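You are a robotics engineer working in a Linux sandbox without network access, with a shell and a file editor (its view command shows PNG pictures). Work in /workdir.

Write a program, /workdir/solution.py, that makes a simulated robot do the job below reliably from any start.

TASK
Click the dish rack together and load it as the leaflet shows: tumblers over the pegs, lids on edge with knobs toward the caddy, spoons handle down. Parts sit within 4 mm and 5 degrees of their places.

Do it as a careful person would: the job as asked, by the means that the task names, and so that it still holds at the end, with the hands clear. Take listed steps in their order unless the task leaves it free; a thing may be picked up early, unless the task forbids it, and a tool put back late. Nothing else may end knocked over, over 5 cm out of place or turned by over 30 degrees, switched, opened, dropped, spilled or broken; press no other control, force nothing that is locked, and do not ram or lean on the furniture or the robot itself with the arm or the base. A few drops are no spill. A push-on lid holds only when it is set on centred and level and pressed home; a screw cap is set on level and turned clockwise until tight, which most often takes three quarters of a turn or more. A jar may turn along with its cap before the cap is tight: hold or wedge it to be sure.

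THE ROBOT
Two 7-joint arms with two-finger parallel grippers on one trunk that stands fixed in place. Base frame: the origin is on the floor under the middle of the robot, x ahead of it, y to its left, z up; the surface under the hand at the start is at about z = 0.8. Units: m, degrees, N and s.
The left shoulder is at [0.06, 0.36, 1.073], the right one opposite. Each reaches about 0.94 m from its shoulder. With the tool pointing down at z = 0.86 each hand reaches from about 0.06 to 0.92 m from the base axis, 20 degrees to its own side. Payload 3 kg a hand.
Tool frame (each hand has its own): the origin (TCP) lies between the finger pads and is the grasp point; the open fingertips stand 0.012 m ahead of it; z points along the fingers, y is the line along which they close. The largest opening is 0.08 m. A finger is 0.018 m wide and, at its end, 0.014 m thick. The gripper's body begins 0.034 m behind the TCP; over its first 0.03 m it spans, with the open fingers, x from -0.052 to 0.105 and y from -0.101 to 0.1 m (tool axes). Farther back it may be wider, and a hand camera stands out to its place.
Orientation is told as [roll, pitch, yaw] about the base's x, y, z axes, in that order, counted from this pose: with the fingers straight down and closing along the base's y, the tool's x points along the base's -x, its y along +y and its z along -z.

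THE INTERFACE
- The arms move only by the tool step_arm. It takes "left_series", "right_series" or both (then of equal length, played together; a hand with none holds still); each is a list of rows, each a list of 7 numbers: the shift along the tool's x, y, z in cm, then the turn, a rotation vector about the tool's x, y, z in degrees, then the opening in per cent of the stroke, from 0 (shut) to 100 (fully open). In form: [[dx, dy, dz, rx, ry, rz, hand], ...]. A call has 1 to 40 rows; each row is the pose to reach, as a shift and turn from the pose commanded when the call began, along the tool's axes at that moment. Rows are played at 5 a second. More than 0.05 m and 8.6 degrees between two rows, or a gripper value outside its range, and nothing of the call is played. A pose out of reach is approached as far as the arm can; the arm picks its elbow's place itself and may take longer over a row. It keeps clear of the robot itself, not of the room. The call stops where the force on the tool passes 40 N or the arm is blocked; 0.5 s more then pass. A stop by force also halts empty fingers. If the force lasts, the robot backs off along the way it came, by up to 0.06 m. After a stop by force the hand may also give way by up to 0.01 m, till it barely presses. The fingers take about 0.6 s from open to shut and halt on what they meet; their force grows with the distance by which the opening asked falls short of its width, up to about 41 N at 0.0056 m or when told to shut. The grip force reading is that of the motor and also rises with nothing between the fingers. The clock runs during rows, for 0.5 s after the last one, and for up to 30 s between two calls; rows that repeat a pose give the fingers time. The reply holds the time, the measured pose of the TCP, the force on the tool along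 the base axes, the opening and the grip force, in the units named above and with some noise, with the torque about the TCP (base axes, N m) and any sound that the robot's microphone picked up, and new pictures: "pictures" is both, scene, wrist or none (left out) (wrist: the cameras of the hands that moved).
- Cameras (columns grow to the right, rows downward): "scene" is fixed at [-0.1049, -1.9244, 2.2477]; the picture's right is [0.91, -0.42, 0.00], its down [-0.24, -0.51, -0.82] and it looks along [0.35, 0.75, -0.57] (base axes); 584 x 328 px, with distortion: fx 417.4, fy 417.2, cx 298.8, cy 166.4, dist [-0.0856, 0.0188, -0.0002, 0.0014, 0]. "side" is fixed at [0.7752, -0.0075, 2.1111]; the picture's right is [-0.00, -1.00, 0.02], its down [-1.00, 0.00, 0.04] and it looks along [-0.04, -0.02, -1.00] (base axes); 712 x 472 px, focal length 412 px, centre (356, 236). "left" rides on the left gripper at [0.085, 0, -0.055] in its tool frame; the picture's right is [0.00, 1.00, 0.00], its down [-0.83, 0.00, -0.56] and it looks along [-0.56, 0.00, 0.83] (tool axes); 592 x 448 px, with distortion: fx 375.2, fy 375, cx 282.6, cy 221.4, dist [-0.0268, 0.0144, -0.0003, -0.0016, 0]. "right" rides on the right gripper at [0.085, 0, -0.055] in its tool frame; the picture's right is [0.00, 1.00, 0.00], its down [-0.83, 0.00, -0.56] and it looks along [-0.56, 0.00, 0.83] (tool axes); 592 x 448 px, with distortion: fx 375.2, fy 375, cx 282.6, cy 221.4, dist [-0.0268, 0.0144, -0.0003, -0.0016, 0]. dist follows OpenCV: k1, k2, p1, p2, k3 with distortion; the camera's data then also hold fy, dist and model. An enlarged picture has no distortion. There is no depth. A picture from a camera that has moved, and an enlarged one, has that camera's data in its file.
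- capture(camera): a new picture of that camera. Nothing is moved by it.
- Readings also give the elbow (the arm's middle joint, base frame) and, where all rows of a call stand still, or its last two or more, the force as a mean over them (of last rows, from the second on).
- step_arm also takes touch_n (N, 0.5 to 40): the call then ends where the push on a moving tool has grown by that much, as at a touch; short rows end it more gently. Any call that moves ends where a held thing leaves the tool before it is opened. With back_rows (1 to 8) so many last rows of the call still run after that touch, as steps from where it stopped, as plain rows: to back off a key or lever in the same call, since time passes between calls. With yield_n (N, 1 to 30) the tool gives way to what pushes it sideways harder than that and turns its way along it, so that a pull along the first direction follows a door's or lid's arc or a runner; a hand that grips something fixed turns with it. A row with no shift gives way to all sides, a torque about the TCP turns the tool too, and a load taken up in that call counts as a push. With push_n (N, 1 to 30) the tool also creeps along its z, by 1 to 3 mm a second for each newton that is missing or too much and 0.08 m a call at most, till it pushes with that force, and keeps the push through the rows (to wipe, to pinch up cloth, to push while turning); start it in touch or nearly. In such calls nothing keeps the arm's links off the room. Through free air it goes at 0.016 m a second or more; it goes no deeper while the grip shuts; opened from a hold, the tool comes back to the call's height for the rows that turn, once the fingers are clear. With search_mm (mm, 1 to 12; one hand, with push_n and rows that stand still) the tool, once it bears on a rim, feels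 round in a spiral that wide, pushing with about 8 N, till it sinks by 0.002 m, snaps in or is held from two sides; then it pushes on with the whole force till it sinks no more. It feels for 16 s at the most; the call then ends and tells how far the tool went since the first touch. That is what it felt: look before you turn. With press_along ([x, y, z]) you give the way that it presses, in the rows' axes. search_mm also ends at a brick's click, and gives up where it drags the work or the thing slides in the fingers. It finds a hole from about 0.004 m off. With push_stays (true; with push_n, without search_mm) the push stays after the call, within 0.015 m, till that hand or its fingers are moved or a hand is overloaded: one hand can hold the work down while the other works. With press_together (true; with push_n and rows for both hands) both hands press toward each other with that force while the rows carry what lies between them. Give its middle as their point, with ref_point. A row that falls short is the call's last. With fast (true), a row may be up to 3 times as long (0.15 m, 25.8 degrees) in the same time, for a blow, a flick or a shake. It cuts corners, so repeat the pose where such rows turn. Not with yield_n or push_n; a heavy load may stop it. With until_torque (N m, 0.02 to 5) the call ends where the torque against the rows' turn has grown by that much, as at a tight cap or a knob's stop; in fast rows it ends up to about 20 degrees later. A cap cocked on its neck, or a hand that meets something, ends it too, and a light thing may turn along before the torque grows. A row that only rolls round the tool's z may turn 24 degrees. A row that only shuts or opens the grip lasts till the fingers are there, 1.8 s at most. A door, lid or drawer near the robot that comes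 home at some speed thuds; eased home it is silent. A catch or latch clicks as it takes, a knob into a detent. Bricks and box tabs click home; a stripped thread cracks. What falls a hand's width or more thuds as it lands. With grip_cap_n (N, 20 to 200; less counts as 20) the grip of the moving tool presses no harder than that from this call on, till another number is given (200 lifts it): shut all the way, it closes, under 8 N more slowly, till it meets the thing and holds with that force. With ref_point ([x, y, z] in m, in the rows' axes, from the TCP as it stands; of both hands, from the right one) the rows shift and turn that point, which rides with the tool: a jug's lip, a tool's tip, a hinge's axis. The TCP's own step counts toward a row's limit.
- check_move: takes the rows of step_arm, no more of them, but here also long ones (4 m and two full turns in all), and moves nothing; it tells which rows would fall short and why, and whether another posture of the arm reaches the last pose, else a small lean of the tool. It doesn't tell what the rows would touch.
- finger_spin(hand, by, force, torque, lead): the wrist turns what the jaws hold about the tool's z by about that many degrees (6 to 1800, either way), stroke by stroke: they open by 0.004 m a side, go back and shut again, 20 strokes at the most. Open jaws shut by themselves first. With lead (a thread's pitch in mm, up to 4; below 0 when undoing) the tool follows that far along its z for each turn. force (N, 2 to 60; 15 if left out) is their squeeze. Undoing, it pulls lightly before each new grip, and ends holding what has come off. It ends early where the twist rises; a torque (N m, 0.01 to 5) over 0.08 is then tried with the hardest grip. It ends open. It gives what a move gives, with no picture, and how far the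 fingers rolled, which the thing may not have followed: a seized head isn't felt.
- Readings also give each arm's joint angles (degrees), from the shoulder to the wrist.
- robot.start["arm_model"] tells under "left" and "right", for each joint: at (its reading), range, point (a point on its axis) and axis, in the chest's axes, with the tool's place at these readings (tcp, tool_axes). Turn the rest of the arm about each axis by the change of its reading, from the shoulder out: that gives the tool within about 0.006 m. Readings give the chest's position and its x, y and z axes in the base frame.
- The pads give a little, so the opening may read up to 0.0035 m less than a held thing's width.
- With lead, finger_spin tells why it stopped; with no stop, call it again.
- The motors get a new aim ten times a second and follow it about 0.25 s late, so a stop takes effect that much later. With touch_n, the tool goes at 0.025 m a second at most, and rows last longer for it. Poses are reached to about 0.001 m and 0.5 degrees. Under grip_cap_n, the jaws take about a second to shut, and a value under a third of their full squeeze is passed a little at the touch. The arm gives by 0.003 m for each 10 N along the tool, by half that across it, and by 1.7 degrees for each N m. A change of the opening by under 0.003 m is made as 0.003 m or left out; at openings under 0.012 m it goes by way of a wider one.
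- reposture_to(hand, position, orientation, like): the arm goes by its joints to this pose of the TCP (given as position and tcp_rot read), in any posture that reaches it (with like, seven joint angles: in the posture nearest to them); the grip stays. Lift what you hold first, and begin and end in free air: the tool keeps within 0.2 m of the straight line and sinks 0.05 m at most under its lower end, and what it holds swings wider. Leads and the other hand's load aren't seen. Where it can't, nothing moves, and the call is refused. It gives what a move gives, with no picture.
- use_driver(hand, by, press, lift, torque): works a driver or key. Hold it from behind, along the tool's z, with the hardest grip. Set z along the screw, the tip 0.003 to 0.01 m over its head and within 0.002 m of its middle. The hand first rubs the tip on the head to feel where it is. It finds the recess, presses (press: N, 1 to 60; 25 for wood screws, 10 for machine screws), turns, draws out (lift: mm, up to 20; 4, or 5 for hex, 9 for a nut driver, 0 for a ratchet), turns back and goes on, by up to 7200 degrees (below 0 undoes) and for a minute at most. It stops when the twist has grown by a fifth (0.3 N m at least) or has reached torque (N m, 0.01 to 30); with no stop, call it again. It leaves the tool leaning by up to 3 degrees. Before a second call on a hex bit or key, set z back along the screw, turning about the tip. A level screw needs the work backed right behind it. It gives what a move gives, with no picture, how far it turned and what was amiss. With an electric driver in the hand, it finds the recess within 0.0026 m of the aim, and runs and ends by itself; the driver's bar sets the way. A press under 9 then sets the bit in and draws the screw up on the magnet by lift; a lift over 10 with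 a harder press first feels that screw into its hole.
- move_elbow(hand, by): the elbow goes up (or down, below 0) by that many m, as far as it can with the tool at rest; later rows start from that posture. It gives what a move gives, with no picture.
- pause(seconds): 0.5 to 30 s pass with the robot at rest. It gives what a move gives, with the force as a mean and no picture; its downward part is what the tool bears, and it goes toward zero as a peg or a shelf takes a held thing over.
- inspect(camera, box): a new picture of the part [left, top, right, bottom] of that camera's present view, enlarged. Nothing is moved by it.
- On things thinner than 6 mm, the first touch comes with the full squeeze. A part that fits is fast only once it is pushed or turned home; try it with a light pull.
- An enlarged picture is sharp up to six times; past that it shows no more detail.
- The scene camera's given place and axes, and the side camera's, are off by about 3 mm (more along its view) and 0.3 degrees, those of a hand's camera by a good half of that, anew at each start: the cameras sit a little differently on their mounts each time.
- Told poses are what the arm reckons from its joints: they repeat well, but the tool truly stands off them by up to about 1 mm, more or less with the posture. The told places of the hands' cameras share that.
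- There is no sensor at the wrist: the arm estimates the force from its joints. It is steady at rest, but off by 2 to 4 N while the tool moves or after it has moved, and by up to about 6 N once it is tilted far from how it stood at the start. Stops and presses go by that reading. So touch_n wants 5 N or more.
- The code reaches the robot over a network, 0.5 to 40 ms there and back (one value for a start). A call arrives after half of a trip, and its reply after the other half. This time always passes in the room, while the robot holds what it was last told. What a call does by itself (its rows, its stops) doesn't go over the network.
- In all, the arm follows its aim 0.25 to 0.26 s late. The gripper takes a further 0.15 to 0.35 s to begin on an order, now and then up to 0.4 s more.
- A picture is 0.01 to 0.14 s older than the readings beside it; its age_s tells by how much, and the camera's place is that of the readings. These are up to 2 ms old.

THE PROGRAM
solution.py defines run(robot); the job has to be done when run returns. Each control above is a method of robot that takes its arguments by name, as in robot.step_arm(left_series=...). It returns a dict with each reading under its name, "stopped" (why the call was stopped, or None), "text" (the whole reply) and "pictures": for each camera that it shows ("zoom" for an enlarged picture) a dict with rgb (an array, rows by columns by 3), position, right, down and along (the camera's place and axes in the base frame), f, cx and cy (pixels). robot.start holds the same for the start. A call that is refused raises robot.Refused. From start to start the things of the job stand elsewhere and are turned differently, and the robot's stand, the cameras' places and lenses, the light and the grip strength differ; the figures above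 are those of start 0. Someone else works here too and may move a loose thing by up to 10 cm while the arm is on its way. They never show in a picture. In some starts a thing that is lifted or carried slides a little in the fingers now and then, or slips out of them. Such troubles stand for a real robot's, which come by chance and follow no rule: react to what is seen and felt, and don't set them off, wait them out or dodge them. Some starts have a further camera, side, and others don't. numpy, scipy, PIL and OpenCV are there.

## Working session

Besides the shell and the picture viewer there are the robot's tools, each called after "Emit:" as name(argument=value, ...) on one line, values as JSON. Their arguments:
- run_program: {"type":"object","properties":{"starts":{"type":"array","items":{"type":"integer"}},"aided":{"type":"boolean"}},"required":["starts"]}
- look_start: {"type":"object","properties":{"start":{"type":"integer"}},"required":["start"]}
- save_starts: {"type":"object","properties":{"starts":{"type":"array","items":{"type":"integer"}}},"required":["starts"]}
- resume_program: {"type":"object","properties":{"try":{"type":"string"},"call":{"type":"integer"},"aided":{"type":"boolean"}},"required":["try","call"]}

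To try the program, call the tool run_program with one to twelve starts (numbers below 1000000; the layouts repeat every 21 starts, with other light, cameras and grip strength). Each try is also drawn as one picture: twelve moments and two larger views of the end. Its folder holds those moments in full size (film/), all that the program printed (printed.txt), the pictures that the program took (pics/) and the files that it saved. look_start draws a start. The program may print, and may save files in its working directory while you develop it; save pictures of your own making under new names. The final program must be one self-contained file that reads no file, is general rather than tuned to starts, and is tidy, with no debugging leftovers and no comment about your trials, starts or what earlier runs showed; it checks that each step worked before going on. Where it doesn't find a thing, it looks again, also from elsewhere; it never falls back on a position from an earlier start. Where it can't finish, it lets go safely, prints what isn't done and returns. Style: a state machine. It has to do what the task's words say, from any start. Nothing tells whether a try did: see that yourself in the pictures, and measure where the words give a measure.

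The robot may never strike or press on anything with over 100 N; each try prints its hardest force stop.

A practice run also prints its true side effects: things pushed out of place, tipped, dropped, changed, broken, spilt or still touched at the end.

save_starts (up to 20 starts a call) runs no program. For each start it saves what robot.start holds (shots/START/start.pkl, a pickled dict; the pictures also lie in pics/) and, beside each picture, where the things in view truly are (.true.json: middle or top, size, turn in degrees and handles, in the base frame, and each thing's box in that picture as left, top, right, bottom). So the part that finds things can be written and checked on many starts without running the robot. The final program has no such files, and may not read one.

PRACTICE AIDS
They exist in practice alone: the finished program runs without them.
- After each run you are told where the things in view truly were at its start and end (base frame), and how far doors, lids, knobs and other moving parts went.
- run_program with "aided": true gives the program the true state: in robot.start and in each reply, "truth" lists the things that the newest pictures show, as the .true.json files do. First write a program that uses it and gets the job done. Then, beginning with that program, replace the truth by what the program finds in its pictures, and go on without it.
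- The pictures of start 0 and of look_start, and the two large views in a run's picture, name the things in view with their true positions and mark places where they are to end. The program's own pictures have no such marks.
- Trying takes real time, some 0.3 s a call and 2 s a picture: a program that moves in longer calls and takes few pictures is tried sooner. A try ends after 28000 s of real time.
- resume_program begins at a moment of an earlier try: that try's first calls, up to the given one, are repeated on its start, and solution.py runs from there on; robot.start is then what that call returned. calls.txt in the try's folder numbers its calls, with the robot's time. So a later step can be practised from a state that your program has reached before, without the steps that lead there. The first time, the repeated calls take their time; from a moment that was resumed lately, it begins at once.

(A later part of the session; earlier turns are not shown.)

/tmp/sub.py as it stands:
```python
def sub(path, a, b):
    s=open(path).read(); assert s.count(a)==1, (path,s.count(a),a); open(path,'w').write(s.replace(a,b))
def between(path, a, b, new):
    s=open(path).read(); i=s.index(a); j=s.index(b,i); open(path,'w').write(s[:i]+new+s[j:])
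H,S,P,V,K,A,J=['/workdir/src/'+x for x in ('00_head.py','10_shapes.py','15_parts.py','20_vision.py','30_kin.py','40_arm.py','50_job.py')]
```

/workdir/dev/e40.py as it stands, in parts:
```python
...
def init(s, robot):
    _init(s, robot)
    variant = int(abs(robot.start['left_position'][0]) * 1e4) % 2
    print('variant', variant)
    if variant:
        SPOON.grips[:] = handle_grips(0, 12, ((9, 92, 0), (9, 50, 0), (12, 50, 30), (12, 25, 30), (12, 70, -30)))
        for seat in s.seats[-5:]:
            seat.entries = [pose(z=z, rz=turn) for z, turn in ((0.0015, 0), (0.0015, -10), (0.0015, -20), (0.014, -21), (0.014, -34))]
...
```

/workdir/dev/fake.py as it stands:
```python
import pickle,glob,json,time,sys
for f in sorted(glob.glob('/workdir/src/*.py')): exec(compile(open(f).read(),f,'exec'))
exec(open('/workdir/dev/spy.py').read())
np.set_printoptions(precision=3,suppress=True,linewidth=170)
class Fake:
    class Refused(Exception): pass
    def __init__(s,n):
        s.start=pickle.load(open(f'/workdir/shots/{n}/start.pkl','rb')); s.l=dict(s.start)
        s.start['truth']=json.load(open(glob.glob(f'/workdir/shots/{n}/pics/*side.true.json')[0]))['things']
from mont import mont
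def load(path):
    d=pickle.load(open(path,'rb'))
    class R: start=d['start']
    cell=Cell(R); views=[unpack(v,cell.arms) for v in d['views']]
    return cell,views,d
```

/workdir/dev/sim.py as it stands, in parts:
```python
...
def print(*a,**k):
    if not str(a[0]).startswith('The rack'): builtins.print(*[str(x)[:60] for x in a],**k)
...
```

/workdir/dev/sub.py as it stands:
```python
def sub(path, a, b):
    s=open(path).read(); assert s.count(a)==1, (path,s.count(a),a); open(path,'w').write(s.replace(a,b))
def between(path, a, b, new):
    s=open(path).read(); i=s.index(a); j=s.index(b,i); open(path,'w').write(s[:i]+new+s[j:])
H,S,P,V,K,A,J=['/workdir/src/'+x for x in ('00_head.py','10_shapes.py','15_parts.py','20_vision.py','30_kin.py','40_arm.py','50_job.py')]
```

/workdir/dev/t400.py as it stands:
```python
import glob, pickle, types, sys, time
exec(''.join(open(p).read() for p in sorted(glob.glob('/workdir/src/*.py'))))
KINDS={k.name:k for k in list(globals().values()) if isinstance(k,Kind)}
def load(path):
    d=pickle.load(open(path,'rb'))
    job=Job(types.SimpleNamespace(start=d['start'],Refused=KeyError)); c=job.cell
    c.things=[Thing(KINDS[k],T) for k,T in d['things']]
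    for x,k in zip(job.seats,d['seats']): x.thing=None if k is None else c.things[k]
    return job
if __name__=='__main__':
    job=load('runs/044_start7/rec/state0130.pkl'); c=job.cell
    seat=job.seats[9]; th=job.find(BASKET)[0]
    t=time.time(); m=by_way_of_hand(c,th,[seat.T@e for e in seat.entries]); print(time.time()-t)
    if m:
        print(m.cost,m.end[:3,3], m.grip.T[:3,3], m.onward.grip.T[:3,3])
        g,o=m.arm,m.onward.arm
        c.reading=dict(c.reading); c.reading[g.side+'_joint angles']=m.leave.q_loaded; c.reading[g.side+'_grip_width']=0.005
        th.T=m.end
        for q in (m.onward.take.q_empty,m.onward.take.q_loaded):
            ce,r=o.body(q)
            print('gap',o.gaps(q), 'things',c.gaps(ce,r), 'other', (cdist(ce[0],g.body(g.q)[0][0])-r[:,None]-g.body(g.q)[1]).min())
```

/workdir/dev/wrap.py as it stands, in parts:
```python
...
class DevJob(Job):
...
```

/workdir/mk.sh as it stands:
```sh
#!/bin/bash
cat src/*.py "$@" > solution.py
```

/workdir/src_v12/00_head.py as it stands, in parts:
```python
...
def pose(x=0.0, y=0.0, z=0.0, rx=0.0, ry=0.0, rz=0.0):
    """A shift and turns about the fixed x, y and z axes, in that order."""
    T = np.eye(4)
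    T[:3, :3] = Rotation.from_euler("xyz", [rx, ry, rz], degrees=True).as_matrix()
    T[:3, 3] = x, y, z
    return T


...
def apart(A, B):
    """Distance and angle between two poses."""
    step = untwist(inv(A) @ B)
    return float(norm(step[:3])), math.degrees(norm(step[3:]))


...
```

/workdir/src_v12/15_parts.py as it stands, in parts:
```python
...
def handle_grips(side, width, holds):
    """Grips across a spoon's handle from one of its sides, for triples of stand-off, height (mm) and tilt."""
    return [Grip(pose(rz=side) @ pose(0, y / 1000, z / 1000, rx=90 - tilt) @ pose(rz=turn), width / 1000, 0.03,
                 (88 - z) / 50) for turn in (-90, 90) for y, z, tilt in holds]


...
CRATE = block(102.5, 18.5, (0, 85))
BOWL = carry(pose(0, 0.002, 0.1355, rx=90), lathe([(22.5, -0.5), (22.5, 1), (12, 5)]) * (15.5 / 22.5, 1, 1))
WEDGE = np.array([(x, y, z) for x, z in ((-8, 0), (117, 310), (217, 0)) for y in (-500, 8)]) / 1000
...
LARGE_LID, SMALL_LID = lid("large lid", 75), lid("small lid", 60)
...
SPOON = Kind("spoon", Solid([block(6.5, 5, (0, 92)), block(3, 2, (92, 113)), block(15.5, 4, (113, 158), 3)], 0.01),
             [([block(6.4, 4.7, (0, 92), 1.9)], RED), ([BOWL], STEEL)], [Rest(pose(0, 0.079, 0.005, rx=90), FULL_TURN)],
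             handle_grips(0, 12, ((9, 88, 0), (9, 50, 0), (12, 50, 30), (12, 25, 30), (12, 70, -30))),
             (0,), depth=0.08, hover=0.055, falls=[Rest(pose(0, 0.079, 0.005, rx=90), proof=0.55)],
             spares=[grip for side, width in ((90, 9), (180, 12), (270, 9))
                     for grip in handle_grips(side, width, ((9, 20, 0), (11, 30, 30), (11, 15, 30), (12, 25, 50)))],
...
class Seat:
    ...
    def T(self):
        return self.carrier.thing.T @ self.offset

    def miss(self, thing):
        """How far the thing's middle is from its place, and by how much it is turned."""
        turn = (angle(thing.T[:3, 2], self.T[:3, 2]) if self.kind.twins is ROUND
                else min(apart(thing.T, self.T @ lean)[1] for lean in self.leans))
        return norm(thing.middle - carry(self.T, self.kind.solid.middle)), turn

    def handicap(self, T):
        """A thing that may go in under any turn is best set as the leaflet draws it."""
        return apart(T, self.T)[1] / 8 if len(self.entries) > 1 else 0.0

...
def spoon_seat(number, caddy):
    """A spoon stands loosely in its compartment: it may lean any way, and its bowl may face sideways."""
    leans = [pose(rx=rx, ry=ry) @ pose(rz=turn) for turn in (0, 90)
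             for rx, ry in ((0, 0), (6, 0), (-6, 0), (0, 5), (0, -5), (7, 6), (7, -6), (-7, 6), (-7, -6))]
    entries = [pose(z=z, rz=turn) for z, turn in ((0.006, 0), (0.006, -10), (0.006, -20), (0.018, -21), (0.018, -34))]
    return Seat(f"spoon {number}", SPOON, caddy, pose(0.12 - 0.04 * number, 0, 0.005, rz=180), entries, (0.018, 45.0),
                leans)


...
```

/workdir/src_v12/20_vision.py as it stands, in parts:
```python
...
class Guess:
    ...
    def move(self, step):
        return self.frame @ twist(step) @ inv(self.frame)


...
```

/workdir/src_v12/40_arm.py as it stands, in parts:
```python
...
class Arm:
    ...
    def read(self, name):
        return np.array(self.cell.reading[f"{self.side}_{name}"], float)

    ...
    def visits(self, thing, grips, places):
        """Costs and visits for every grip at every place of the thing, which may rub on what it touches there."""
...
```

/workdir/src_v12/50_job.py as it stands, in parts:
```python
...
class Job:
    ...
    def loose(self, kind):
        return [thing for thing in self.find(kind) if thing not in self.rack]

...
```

View /workdir/v/rec.png

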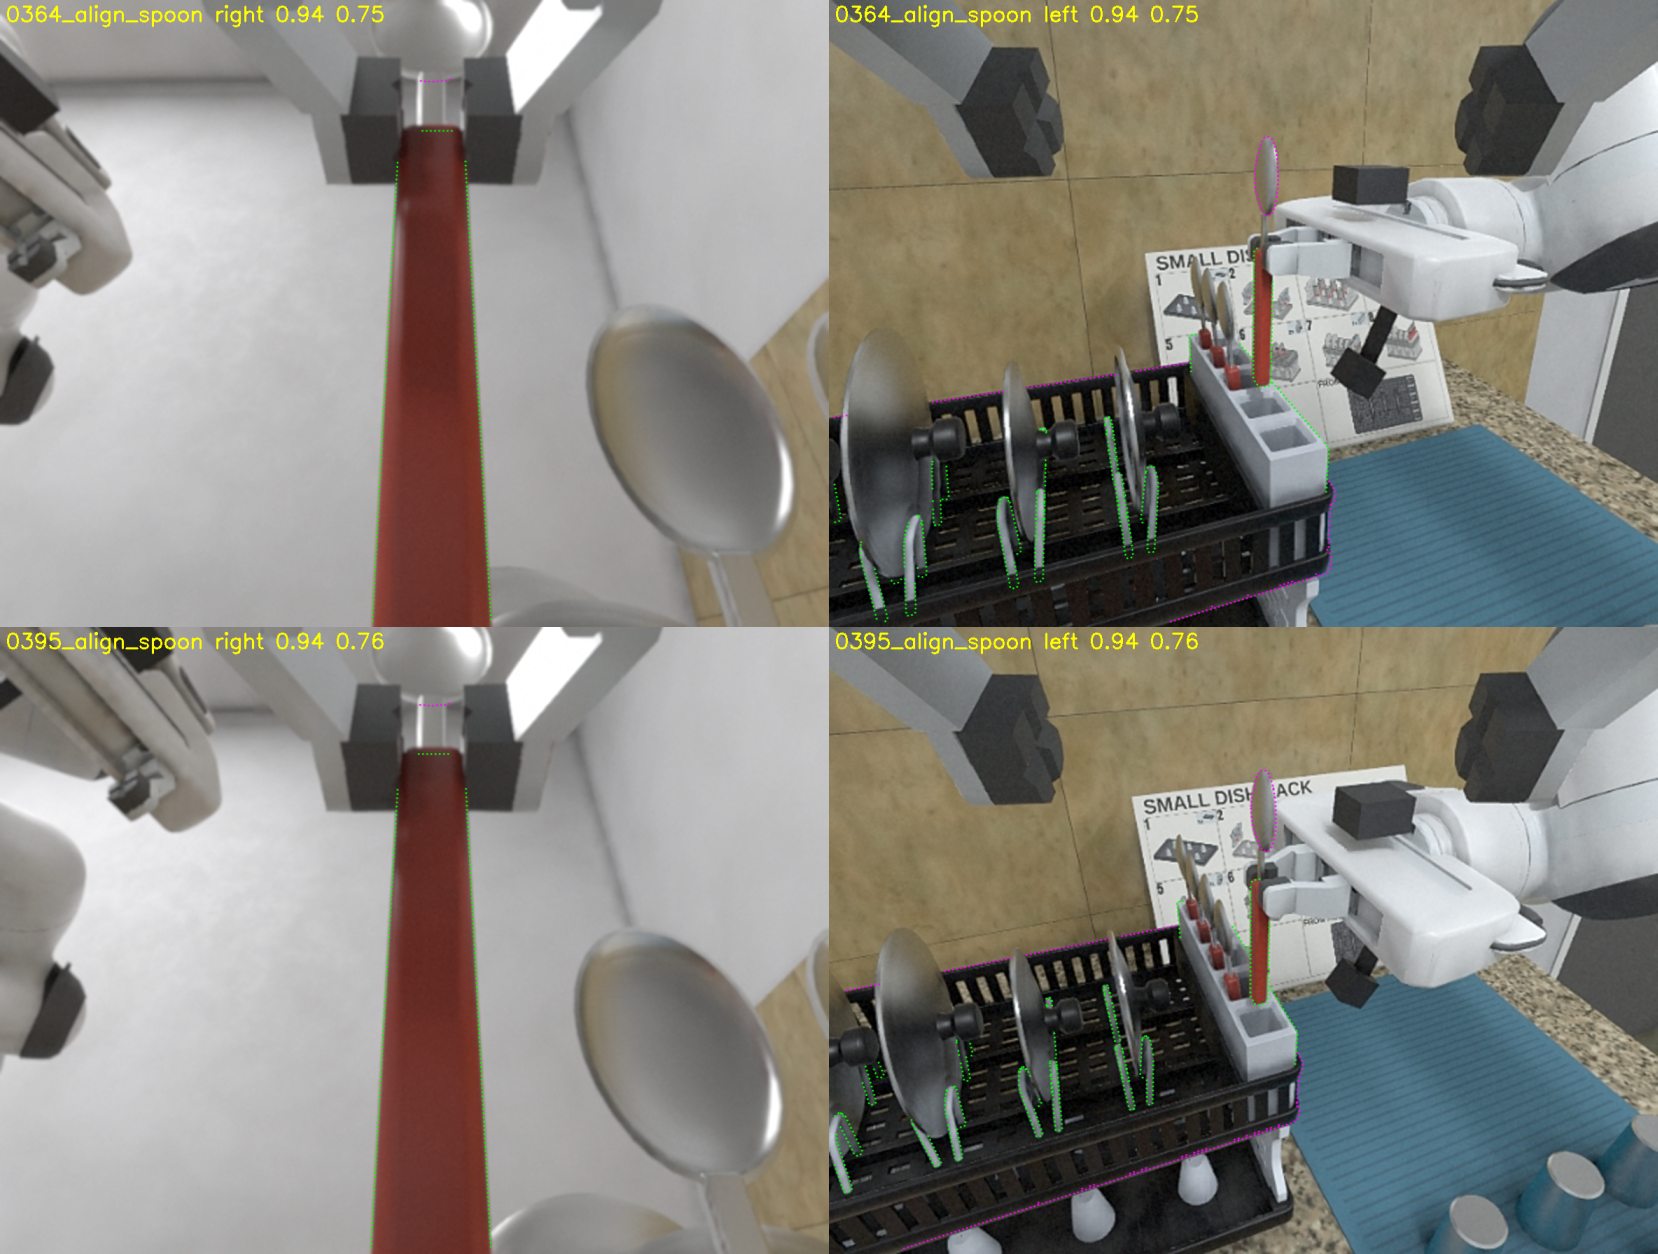

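```bash
cd /workdir && python - <<'EOF'
exec(open('/workdir/dev/sub.py').read())
sub(P,"pose(0, 0.002, 0.1355, rx=90)","pose(0, 0.001, 0.1355, rx=90)")
sub(P,"handle_grips(0, 12, ((9, 88, 0),","handle_grips(0, 12, ((9, 92, 0),")
sub(P,"(88 - z) / 50)","(92 - z) / 50)")
sub(P,"""    entries = [pose(z=z, rz=turn) for z, turn in ((0.006, 0), (0.006, -10), (0.006, -20), (0.018, -21), (0.018, -34))]
""","""    entries = [pose(z=z, rz=turn) for z, turns in ((0.001, (0, -3, -10, -20)), (0.014, (-21, -34))) for turn in turns]
""")
sub(P,"return apart(T, self.T)[1] / 8 if","return apart(T, self.T)[1] / 3 if")
EOF
cat > dev/e41.py <<'EOF'

VARIANTS = [(1.3, -1.5, 1.0), (2.0, -0.5, 1.0), (3.0, -0.5, 1.0), (3.0, -2.0, 1.0)]
TRIALS = 8
MOST_ATTEMPTS = 14
SKIP = lambda job: [f'tumbler {n}' for n in range(1, 7)] + ['lid 1', 'lid 2']
_check, _choose3 = DevJob.check, DevJob.choose
def choose3(s):
    seat = s.seat
    if seat and seat.kind is SMALL_LID:
        s.v = (getattr(seat, 'trials', 0) + int(abs(s.start0['left_position'][0]) * 1e4)) % 4
        ahead, turn, down = VARIANTS[s.v]; foot = 0.0813 - 0.031
        seat.entries = [pose(0, -foot - down / 1000, ahead / 1000, rx=turn) @ pose(y=foot)]
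    return _choose3(s)
def check3(s):
    seat = s.seat; nxt = _check(s)
    if seat.kind is SMALL_LID and not s.parks:
        th = s.move.thing; tr = s.cell.robot.capture(camera='scene')['truth']
        b = [t for t in tr if 'basket' in t['name']][0]; t = min(tr, key=lambda t: norm(t['centre'] - th.middle))
        d = seat.carrier.thing.T[:3, :3].T @ (np.subtract(t['centre'], b['centre'])) - seat.offset[:3, 3]
        LOG('TRIAL', s.v, t['tilt'], '%.1f %.1f' % (1000 * d[0], 1000 * d[1] + 19), t['centre'][2], t['yaw'], 'seen %.1f' % seat.miss(th)[1], seat.name)
        seat.trials = getattr(seat, 'trials', 0) + 1
        if seat.trials < TRIALS:
            seat.thing = None; th.T = th.T @ pose(rz=s.cell.rng.uniform(-7, 7))
    return nxt
choose3.__name__, check3.__name__ = 'choose', 'check'; DevJob.choose, DevJob.check = choose3, check3
EOF
OMP_NUM_THREADS=1 timeout 560 python dev/sim.py 3 14 15
```

```text
3 148s 373 140 bas:r5/1@0.76,-0.10,180 cadP:l0/4@0.66,0.22,-120 spo:r0/8
14 132s 378 145 bas:r5/2@0.77,-0.13,180 cadP:l19/4@0.66,0.20,120 spo:r0/9
15 122s 377 144 bas:r5/1@0.76,-0.14,180 basP:l6/4@0.79,0.27,-60 spo:r0/8
```

```bash
cd /workdir && cat > dev/t411.py <<'EOF'
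exec(open('/workdir/dev/t400.py').read().split("if __name__")[0])
for run in ('329','330','331','328'):
    for p in sorted(glob.glob(f'runs/053_start{run}/rec/state*.pkl')):
        job=load(p)
        if job.seats[14].thing and not job.seats[15].thing: break
    c=job.cell; th=job.loose(SPOON)[0]; arm=c.arms[1]
    for seat in job.seats[15:17]:
        ends=np.array([seat.T@pose(z=0.001,rz=t) for t in (0,-2,-4,-6,-10,-20)])
        cost,v=arm.visits(th,SPOON.grips,ends)
        print(run,seat.T[:3,3].round(3),[(g,cost[g].round(1).tolist()) for g in range(len(cost)) if np.isfinite(cost[g]).any()])
        g=cost.min(1).argmin(); k=np.flatnonzero(np.isfinite(cost[g]))[0]; print('   ',v[g,k].q_loaded.round(0),v[g,k].q_empty.round(0))
print(arm.chain.low,arm.chain.high)
EOF
OMP_NUM_THREADS=1 python dev/t411.py; sed -n 45,99p src/30_kin.py
```

```text
329 [ 0.851 -0.288  0.967] [(0, [inf, inf, 3.4, 2.9, inf, inf]), (5, [inf, inf, 3.6, 3.0, inf, inf])]
    [ -16.   58.   13.   42.   78.   93. -100.] [ -20.   68.   11.   40.   77.   98. -107.]
329 [ 0.811 -0.287  0.967] [(0, [2.6, 2.4, 2.4, 2.3, inf, inf]), (5, [2.7, 2.5, 2.5, 2.4, inf, inf])]
    [ -18.   48.   12.   58.   79.   98. -106.] [ -21.   59.   10.   54.   76.  102. -113.]
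330 [ 0.841 -0.297  0.966] [(0, [inf, 3.3, 2.8, 2.6, inf, inf]), (5, [inf, 3.4, 3.0, 2.7, inf, inf])]
    [ -18.   57.   13.   44.   78.   96. -101.] [ -21.   68.   11.   39.   76.  100. -107.]
330 [ 0.801 -0.297  0.966] [(0, [2.4, 2.4, 2.3, 2.3, inf, inf]), (5, [2.5, 2.4, 2.4, 2.3, inf, inf])]
    [ -20.   45.   12.   63.   79.   98. -108.] [ -22.   56.    9.   59.   76.  102. -115.]
331 [ 0.841 -0.257  0.966] [(0, [3.5, 2.9, 2.7, 2.5, inf, inf]), (5, [3.6, 3.1, 2.8, 2.6, inf, inf])]
    [ -14.   58.   13.   43.   78.   95. -100.] [ -18.   69.   11.   37.   76.  100. -106.]
331 [ 0.801 -0.257  0.966] [(0, [2.4, 2.3, 2.3, 2.2, inf, inf]), (5, [2.5, 2.4, 2.3, 2.3, inf, inf])]
    [ -17.   44.   11.   65.   80.   95. -108.] [ -19.   54.    9.   63.   77.   99. -117.]
328 [ 0.841 -0.185  0.966] [(0, [3.0, 2.7, 2.6, 2.5, inf, inf]), (5, [3.1, 2.8, 2.7, 2.6, inf, inf])]
    [  -9.   55.   12.   48.   80.   90. -101.] [ -13.   63.   11.   48.   78.   94. -110.]
328 [ 0.801 -0.185  0.966] [(0, [2.3, 2.3, 2.3, 2.2, inf, inf]), (5, [2.4, 2.4, 2.3, 2.3, inf, inf])]
    [ -10.   42.   11.   68.   82.   90. -109.] [ -14.   50.    9.   68.   80.   94. -118.]
[-164.  -99. -164.    6. -164.  -33. -209.] [164.  99. 164. 174. 164. 179. 119.]
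        points, axes = np.empty((len(turn), 7, 3)), np.empty((len(turn), 7, 3))
        for j, K in enumerate(self.cross):
            points[:, j], axes[:, j] = R @ self.points[j] + p, R @ self.axes[j]
            a = turn[:, j, None, None]
            R = R @ (np.eye(3) + np.sin(a) * K + (1 - np.cos(a)) * (K @ K))
            p = points[:, j] - R @ self.points[j]
        T = np.tile(np.eye(4), (len(turn), 1, 1))
        T[:, :3, :3], T[:, :3, 3] = R @ self.tcp[:3, :3], R @ self.tcp[:3, 3] + p
        return T, points, axes

    def link_balls(self, q):
        _, p, a = self.forward(q)
        forearm = a[:, 4] * ((p[:, 3] - p[:, 4]) * a[:, 4]).sum(1, keepdims=True)
        centres = [p[:, 1] + share * (p[:, 2] - p[:, 1]) for share in (0.3, 0.65, 1.0)]
        for side in (-0.055, 0.055):
            centres += [p[:, 3] + side * a[:, 3]] + [p[:, 4] + side * a[:, 5] + share * forearm for share in (0, 0.18)]
        centres += [p[:, 4] + share * forearm for share in (0, 0.36, 0.54, 0.72, 0.9)]
        return np.stack(centres, 1), np.full(len(centres), 0.072)

    def linearise(self, targets, q):
        T, points, axes = self.forward(q)
        turn = Rotation.from_matrix(targets[:, :3, :3] @ T[:, :3, :3].swapaxes(1, 2)).as_rotvec()
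        error = np.c_[targets[:, :3, 3] - T[:, :3, 3], 0.25 * turn]
        return error, np.concatenate([np.cross(axes, T[:, None, :3, 3] - points), 0.25 * axes], 2)

    def awkward(self, q):
        """The cost of nearing joint limits or a dropped elbow, and its slope."""
        over, under = np.exp((q - self.high) / 14), np.exp((self.low - q) / 14)
        weight = np.array([0, 0, 0.6, 0, 0.15, 0, 0]) / 90 ** 2
        return (3 * (over + under) + weight * q * q).sum(1), 3 * (over - under) / 14 + 2 * weight * q

    def solve(self, targets, q, steps=5, relax=0):
        """Postures for the tool poses, going on from q, and their costs (infinite where they fail)."""
        for step in range(steps + relax):
            error, J = self.linearise(targets, q)
            error *= 0.1 / np.maximum(norm(error, axis=1, keepdims=True), 0.1)
            drift = np.clip(-15 * self.awkward(q)[1], -0.15, 0.15) * (step < relax)
            error -= (drift[:, None] @ J)[:, 0]
            damping = (3e-3 if step < relax / 2 else 2e-5) * np.eye(6)
            move = (J @ np.linalg.solve(J.swapaxes(1, 2) @ J + damping, error[..., None]))[..., 0] + drift
            q = np.clip(q + np.degrees(np.clip(move, -0.5, 0.5)), self.low + 4, self.high - 4)
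        error, J = self.linearise(targets, q)
        agility = np.sqrt(np.abs(np.linalg.eigvalsh(J.swapaxes(1, 2) @ J)[:, 0]))
        cost = self.awkward(q)[0] + (0.03 / (agility + 1e-6)) ** 2
        return q, np.where((norm(error, axis=1) < 5e-4) & (agility > 0.02), cost, np.inf)

    def postures(self, targets):
        """Several solutions for each tool pose, as arrays over poses and seeds."""
        seeds = np.array([(0, 20, elbow, 100, -elbow, 70, roll) for elbow in (-35, 35) for roll in (-150, -45, 60)],
                         float)
        q = np.tile(seeds, (len(targets), 1, 1))
        wrist = targets[:, :3, 3] - 0.2 * targets[:, :3, 2] - self.shoulder
        q[..., 0] = self.axes[0, 2] * np.degrees(np.arctan2(wrist[:, 1:2], wrist[:, :1])) - 0.8 * seeds[:, 2]
        q, cost = self.solve(np.repeat(targets, len(seeds), 0), q.reshape(-1, 7), relax=24)
        return q.reshape(len(targets), -1, 7), cost.reshape(len(targets), -1)
```

```bash
cd /workdir && python - <<'EOF'
exec(open('/workdir/dev/sub.py').read())
sub(P,"""    entries = [pose(z=z, rz=turn) for z, turns in ((0.001, (0, -3, -10, -20)), (0.014, (-21, -34))) for turn in turns]
""","""    entries = [pose(z=z, rz=turn) for z, turns in ((0.001, (0, -2, -4)), (0.003, (-10, -20)), (0.014, (-21, -34)))
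               for turn in turns]
""")
EOF
./mk.sh dev/wrap.py dev/drop.py dev/track.py dev/e41.py; python -c "import ast;ast.parse(open('solution.py').read())"
```

```text
(no output)
```

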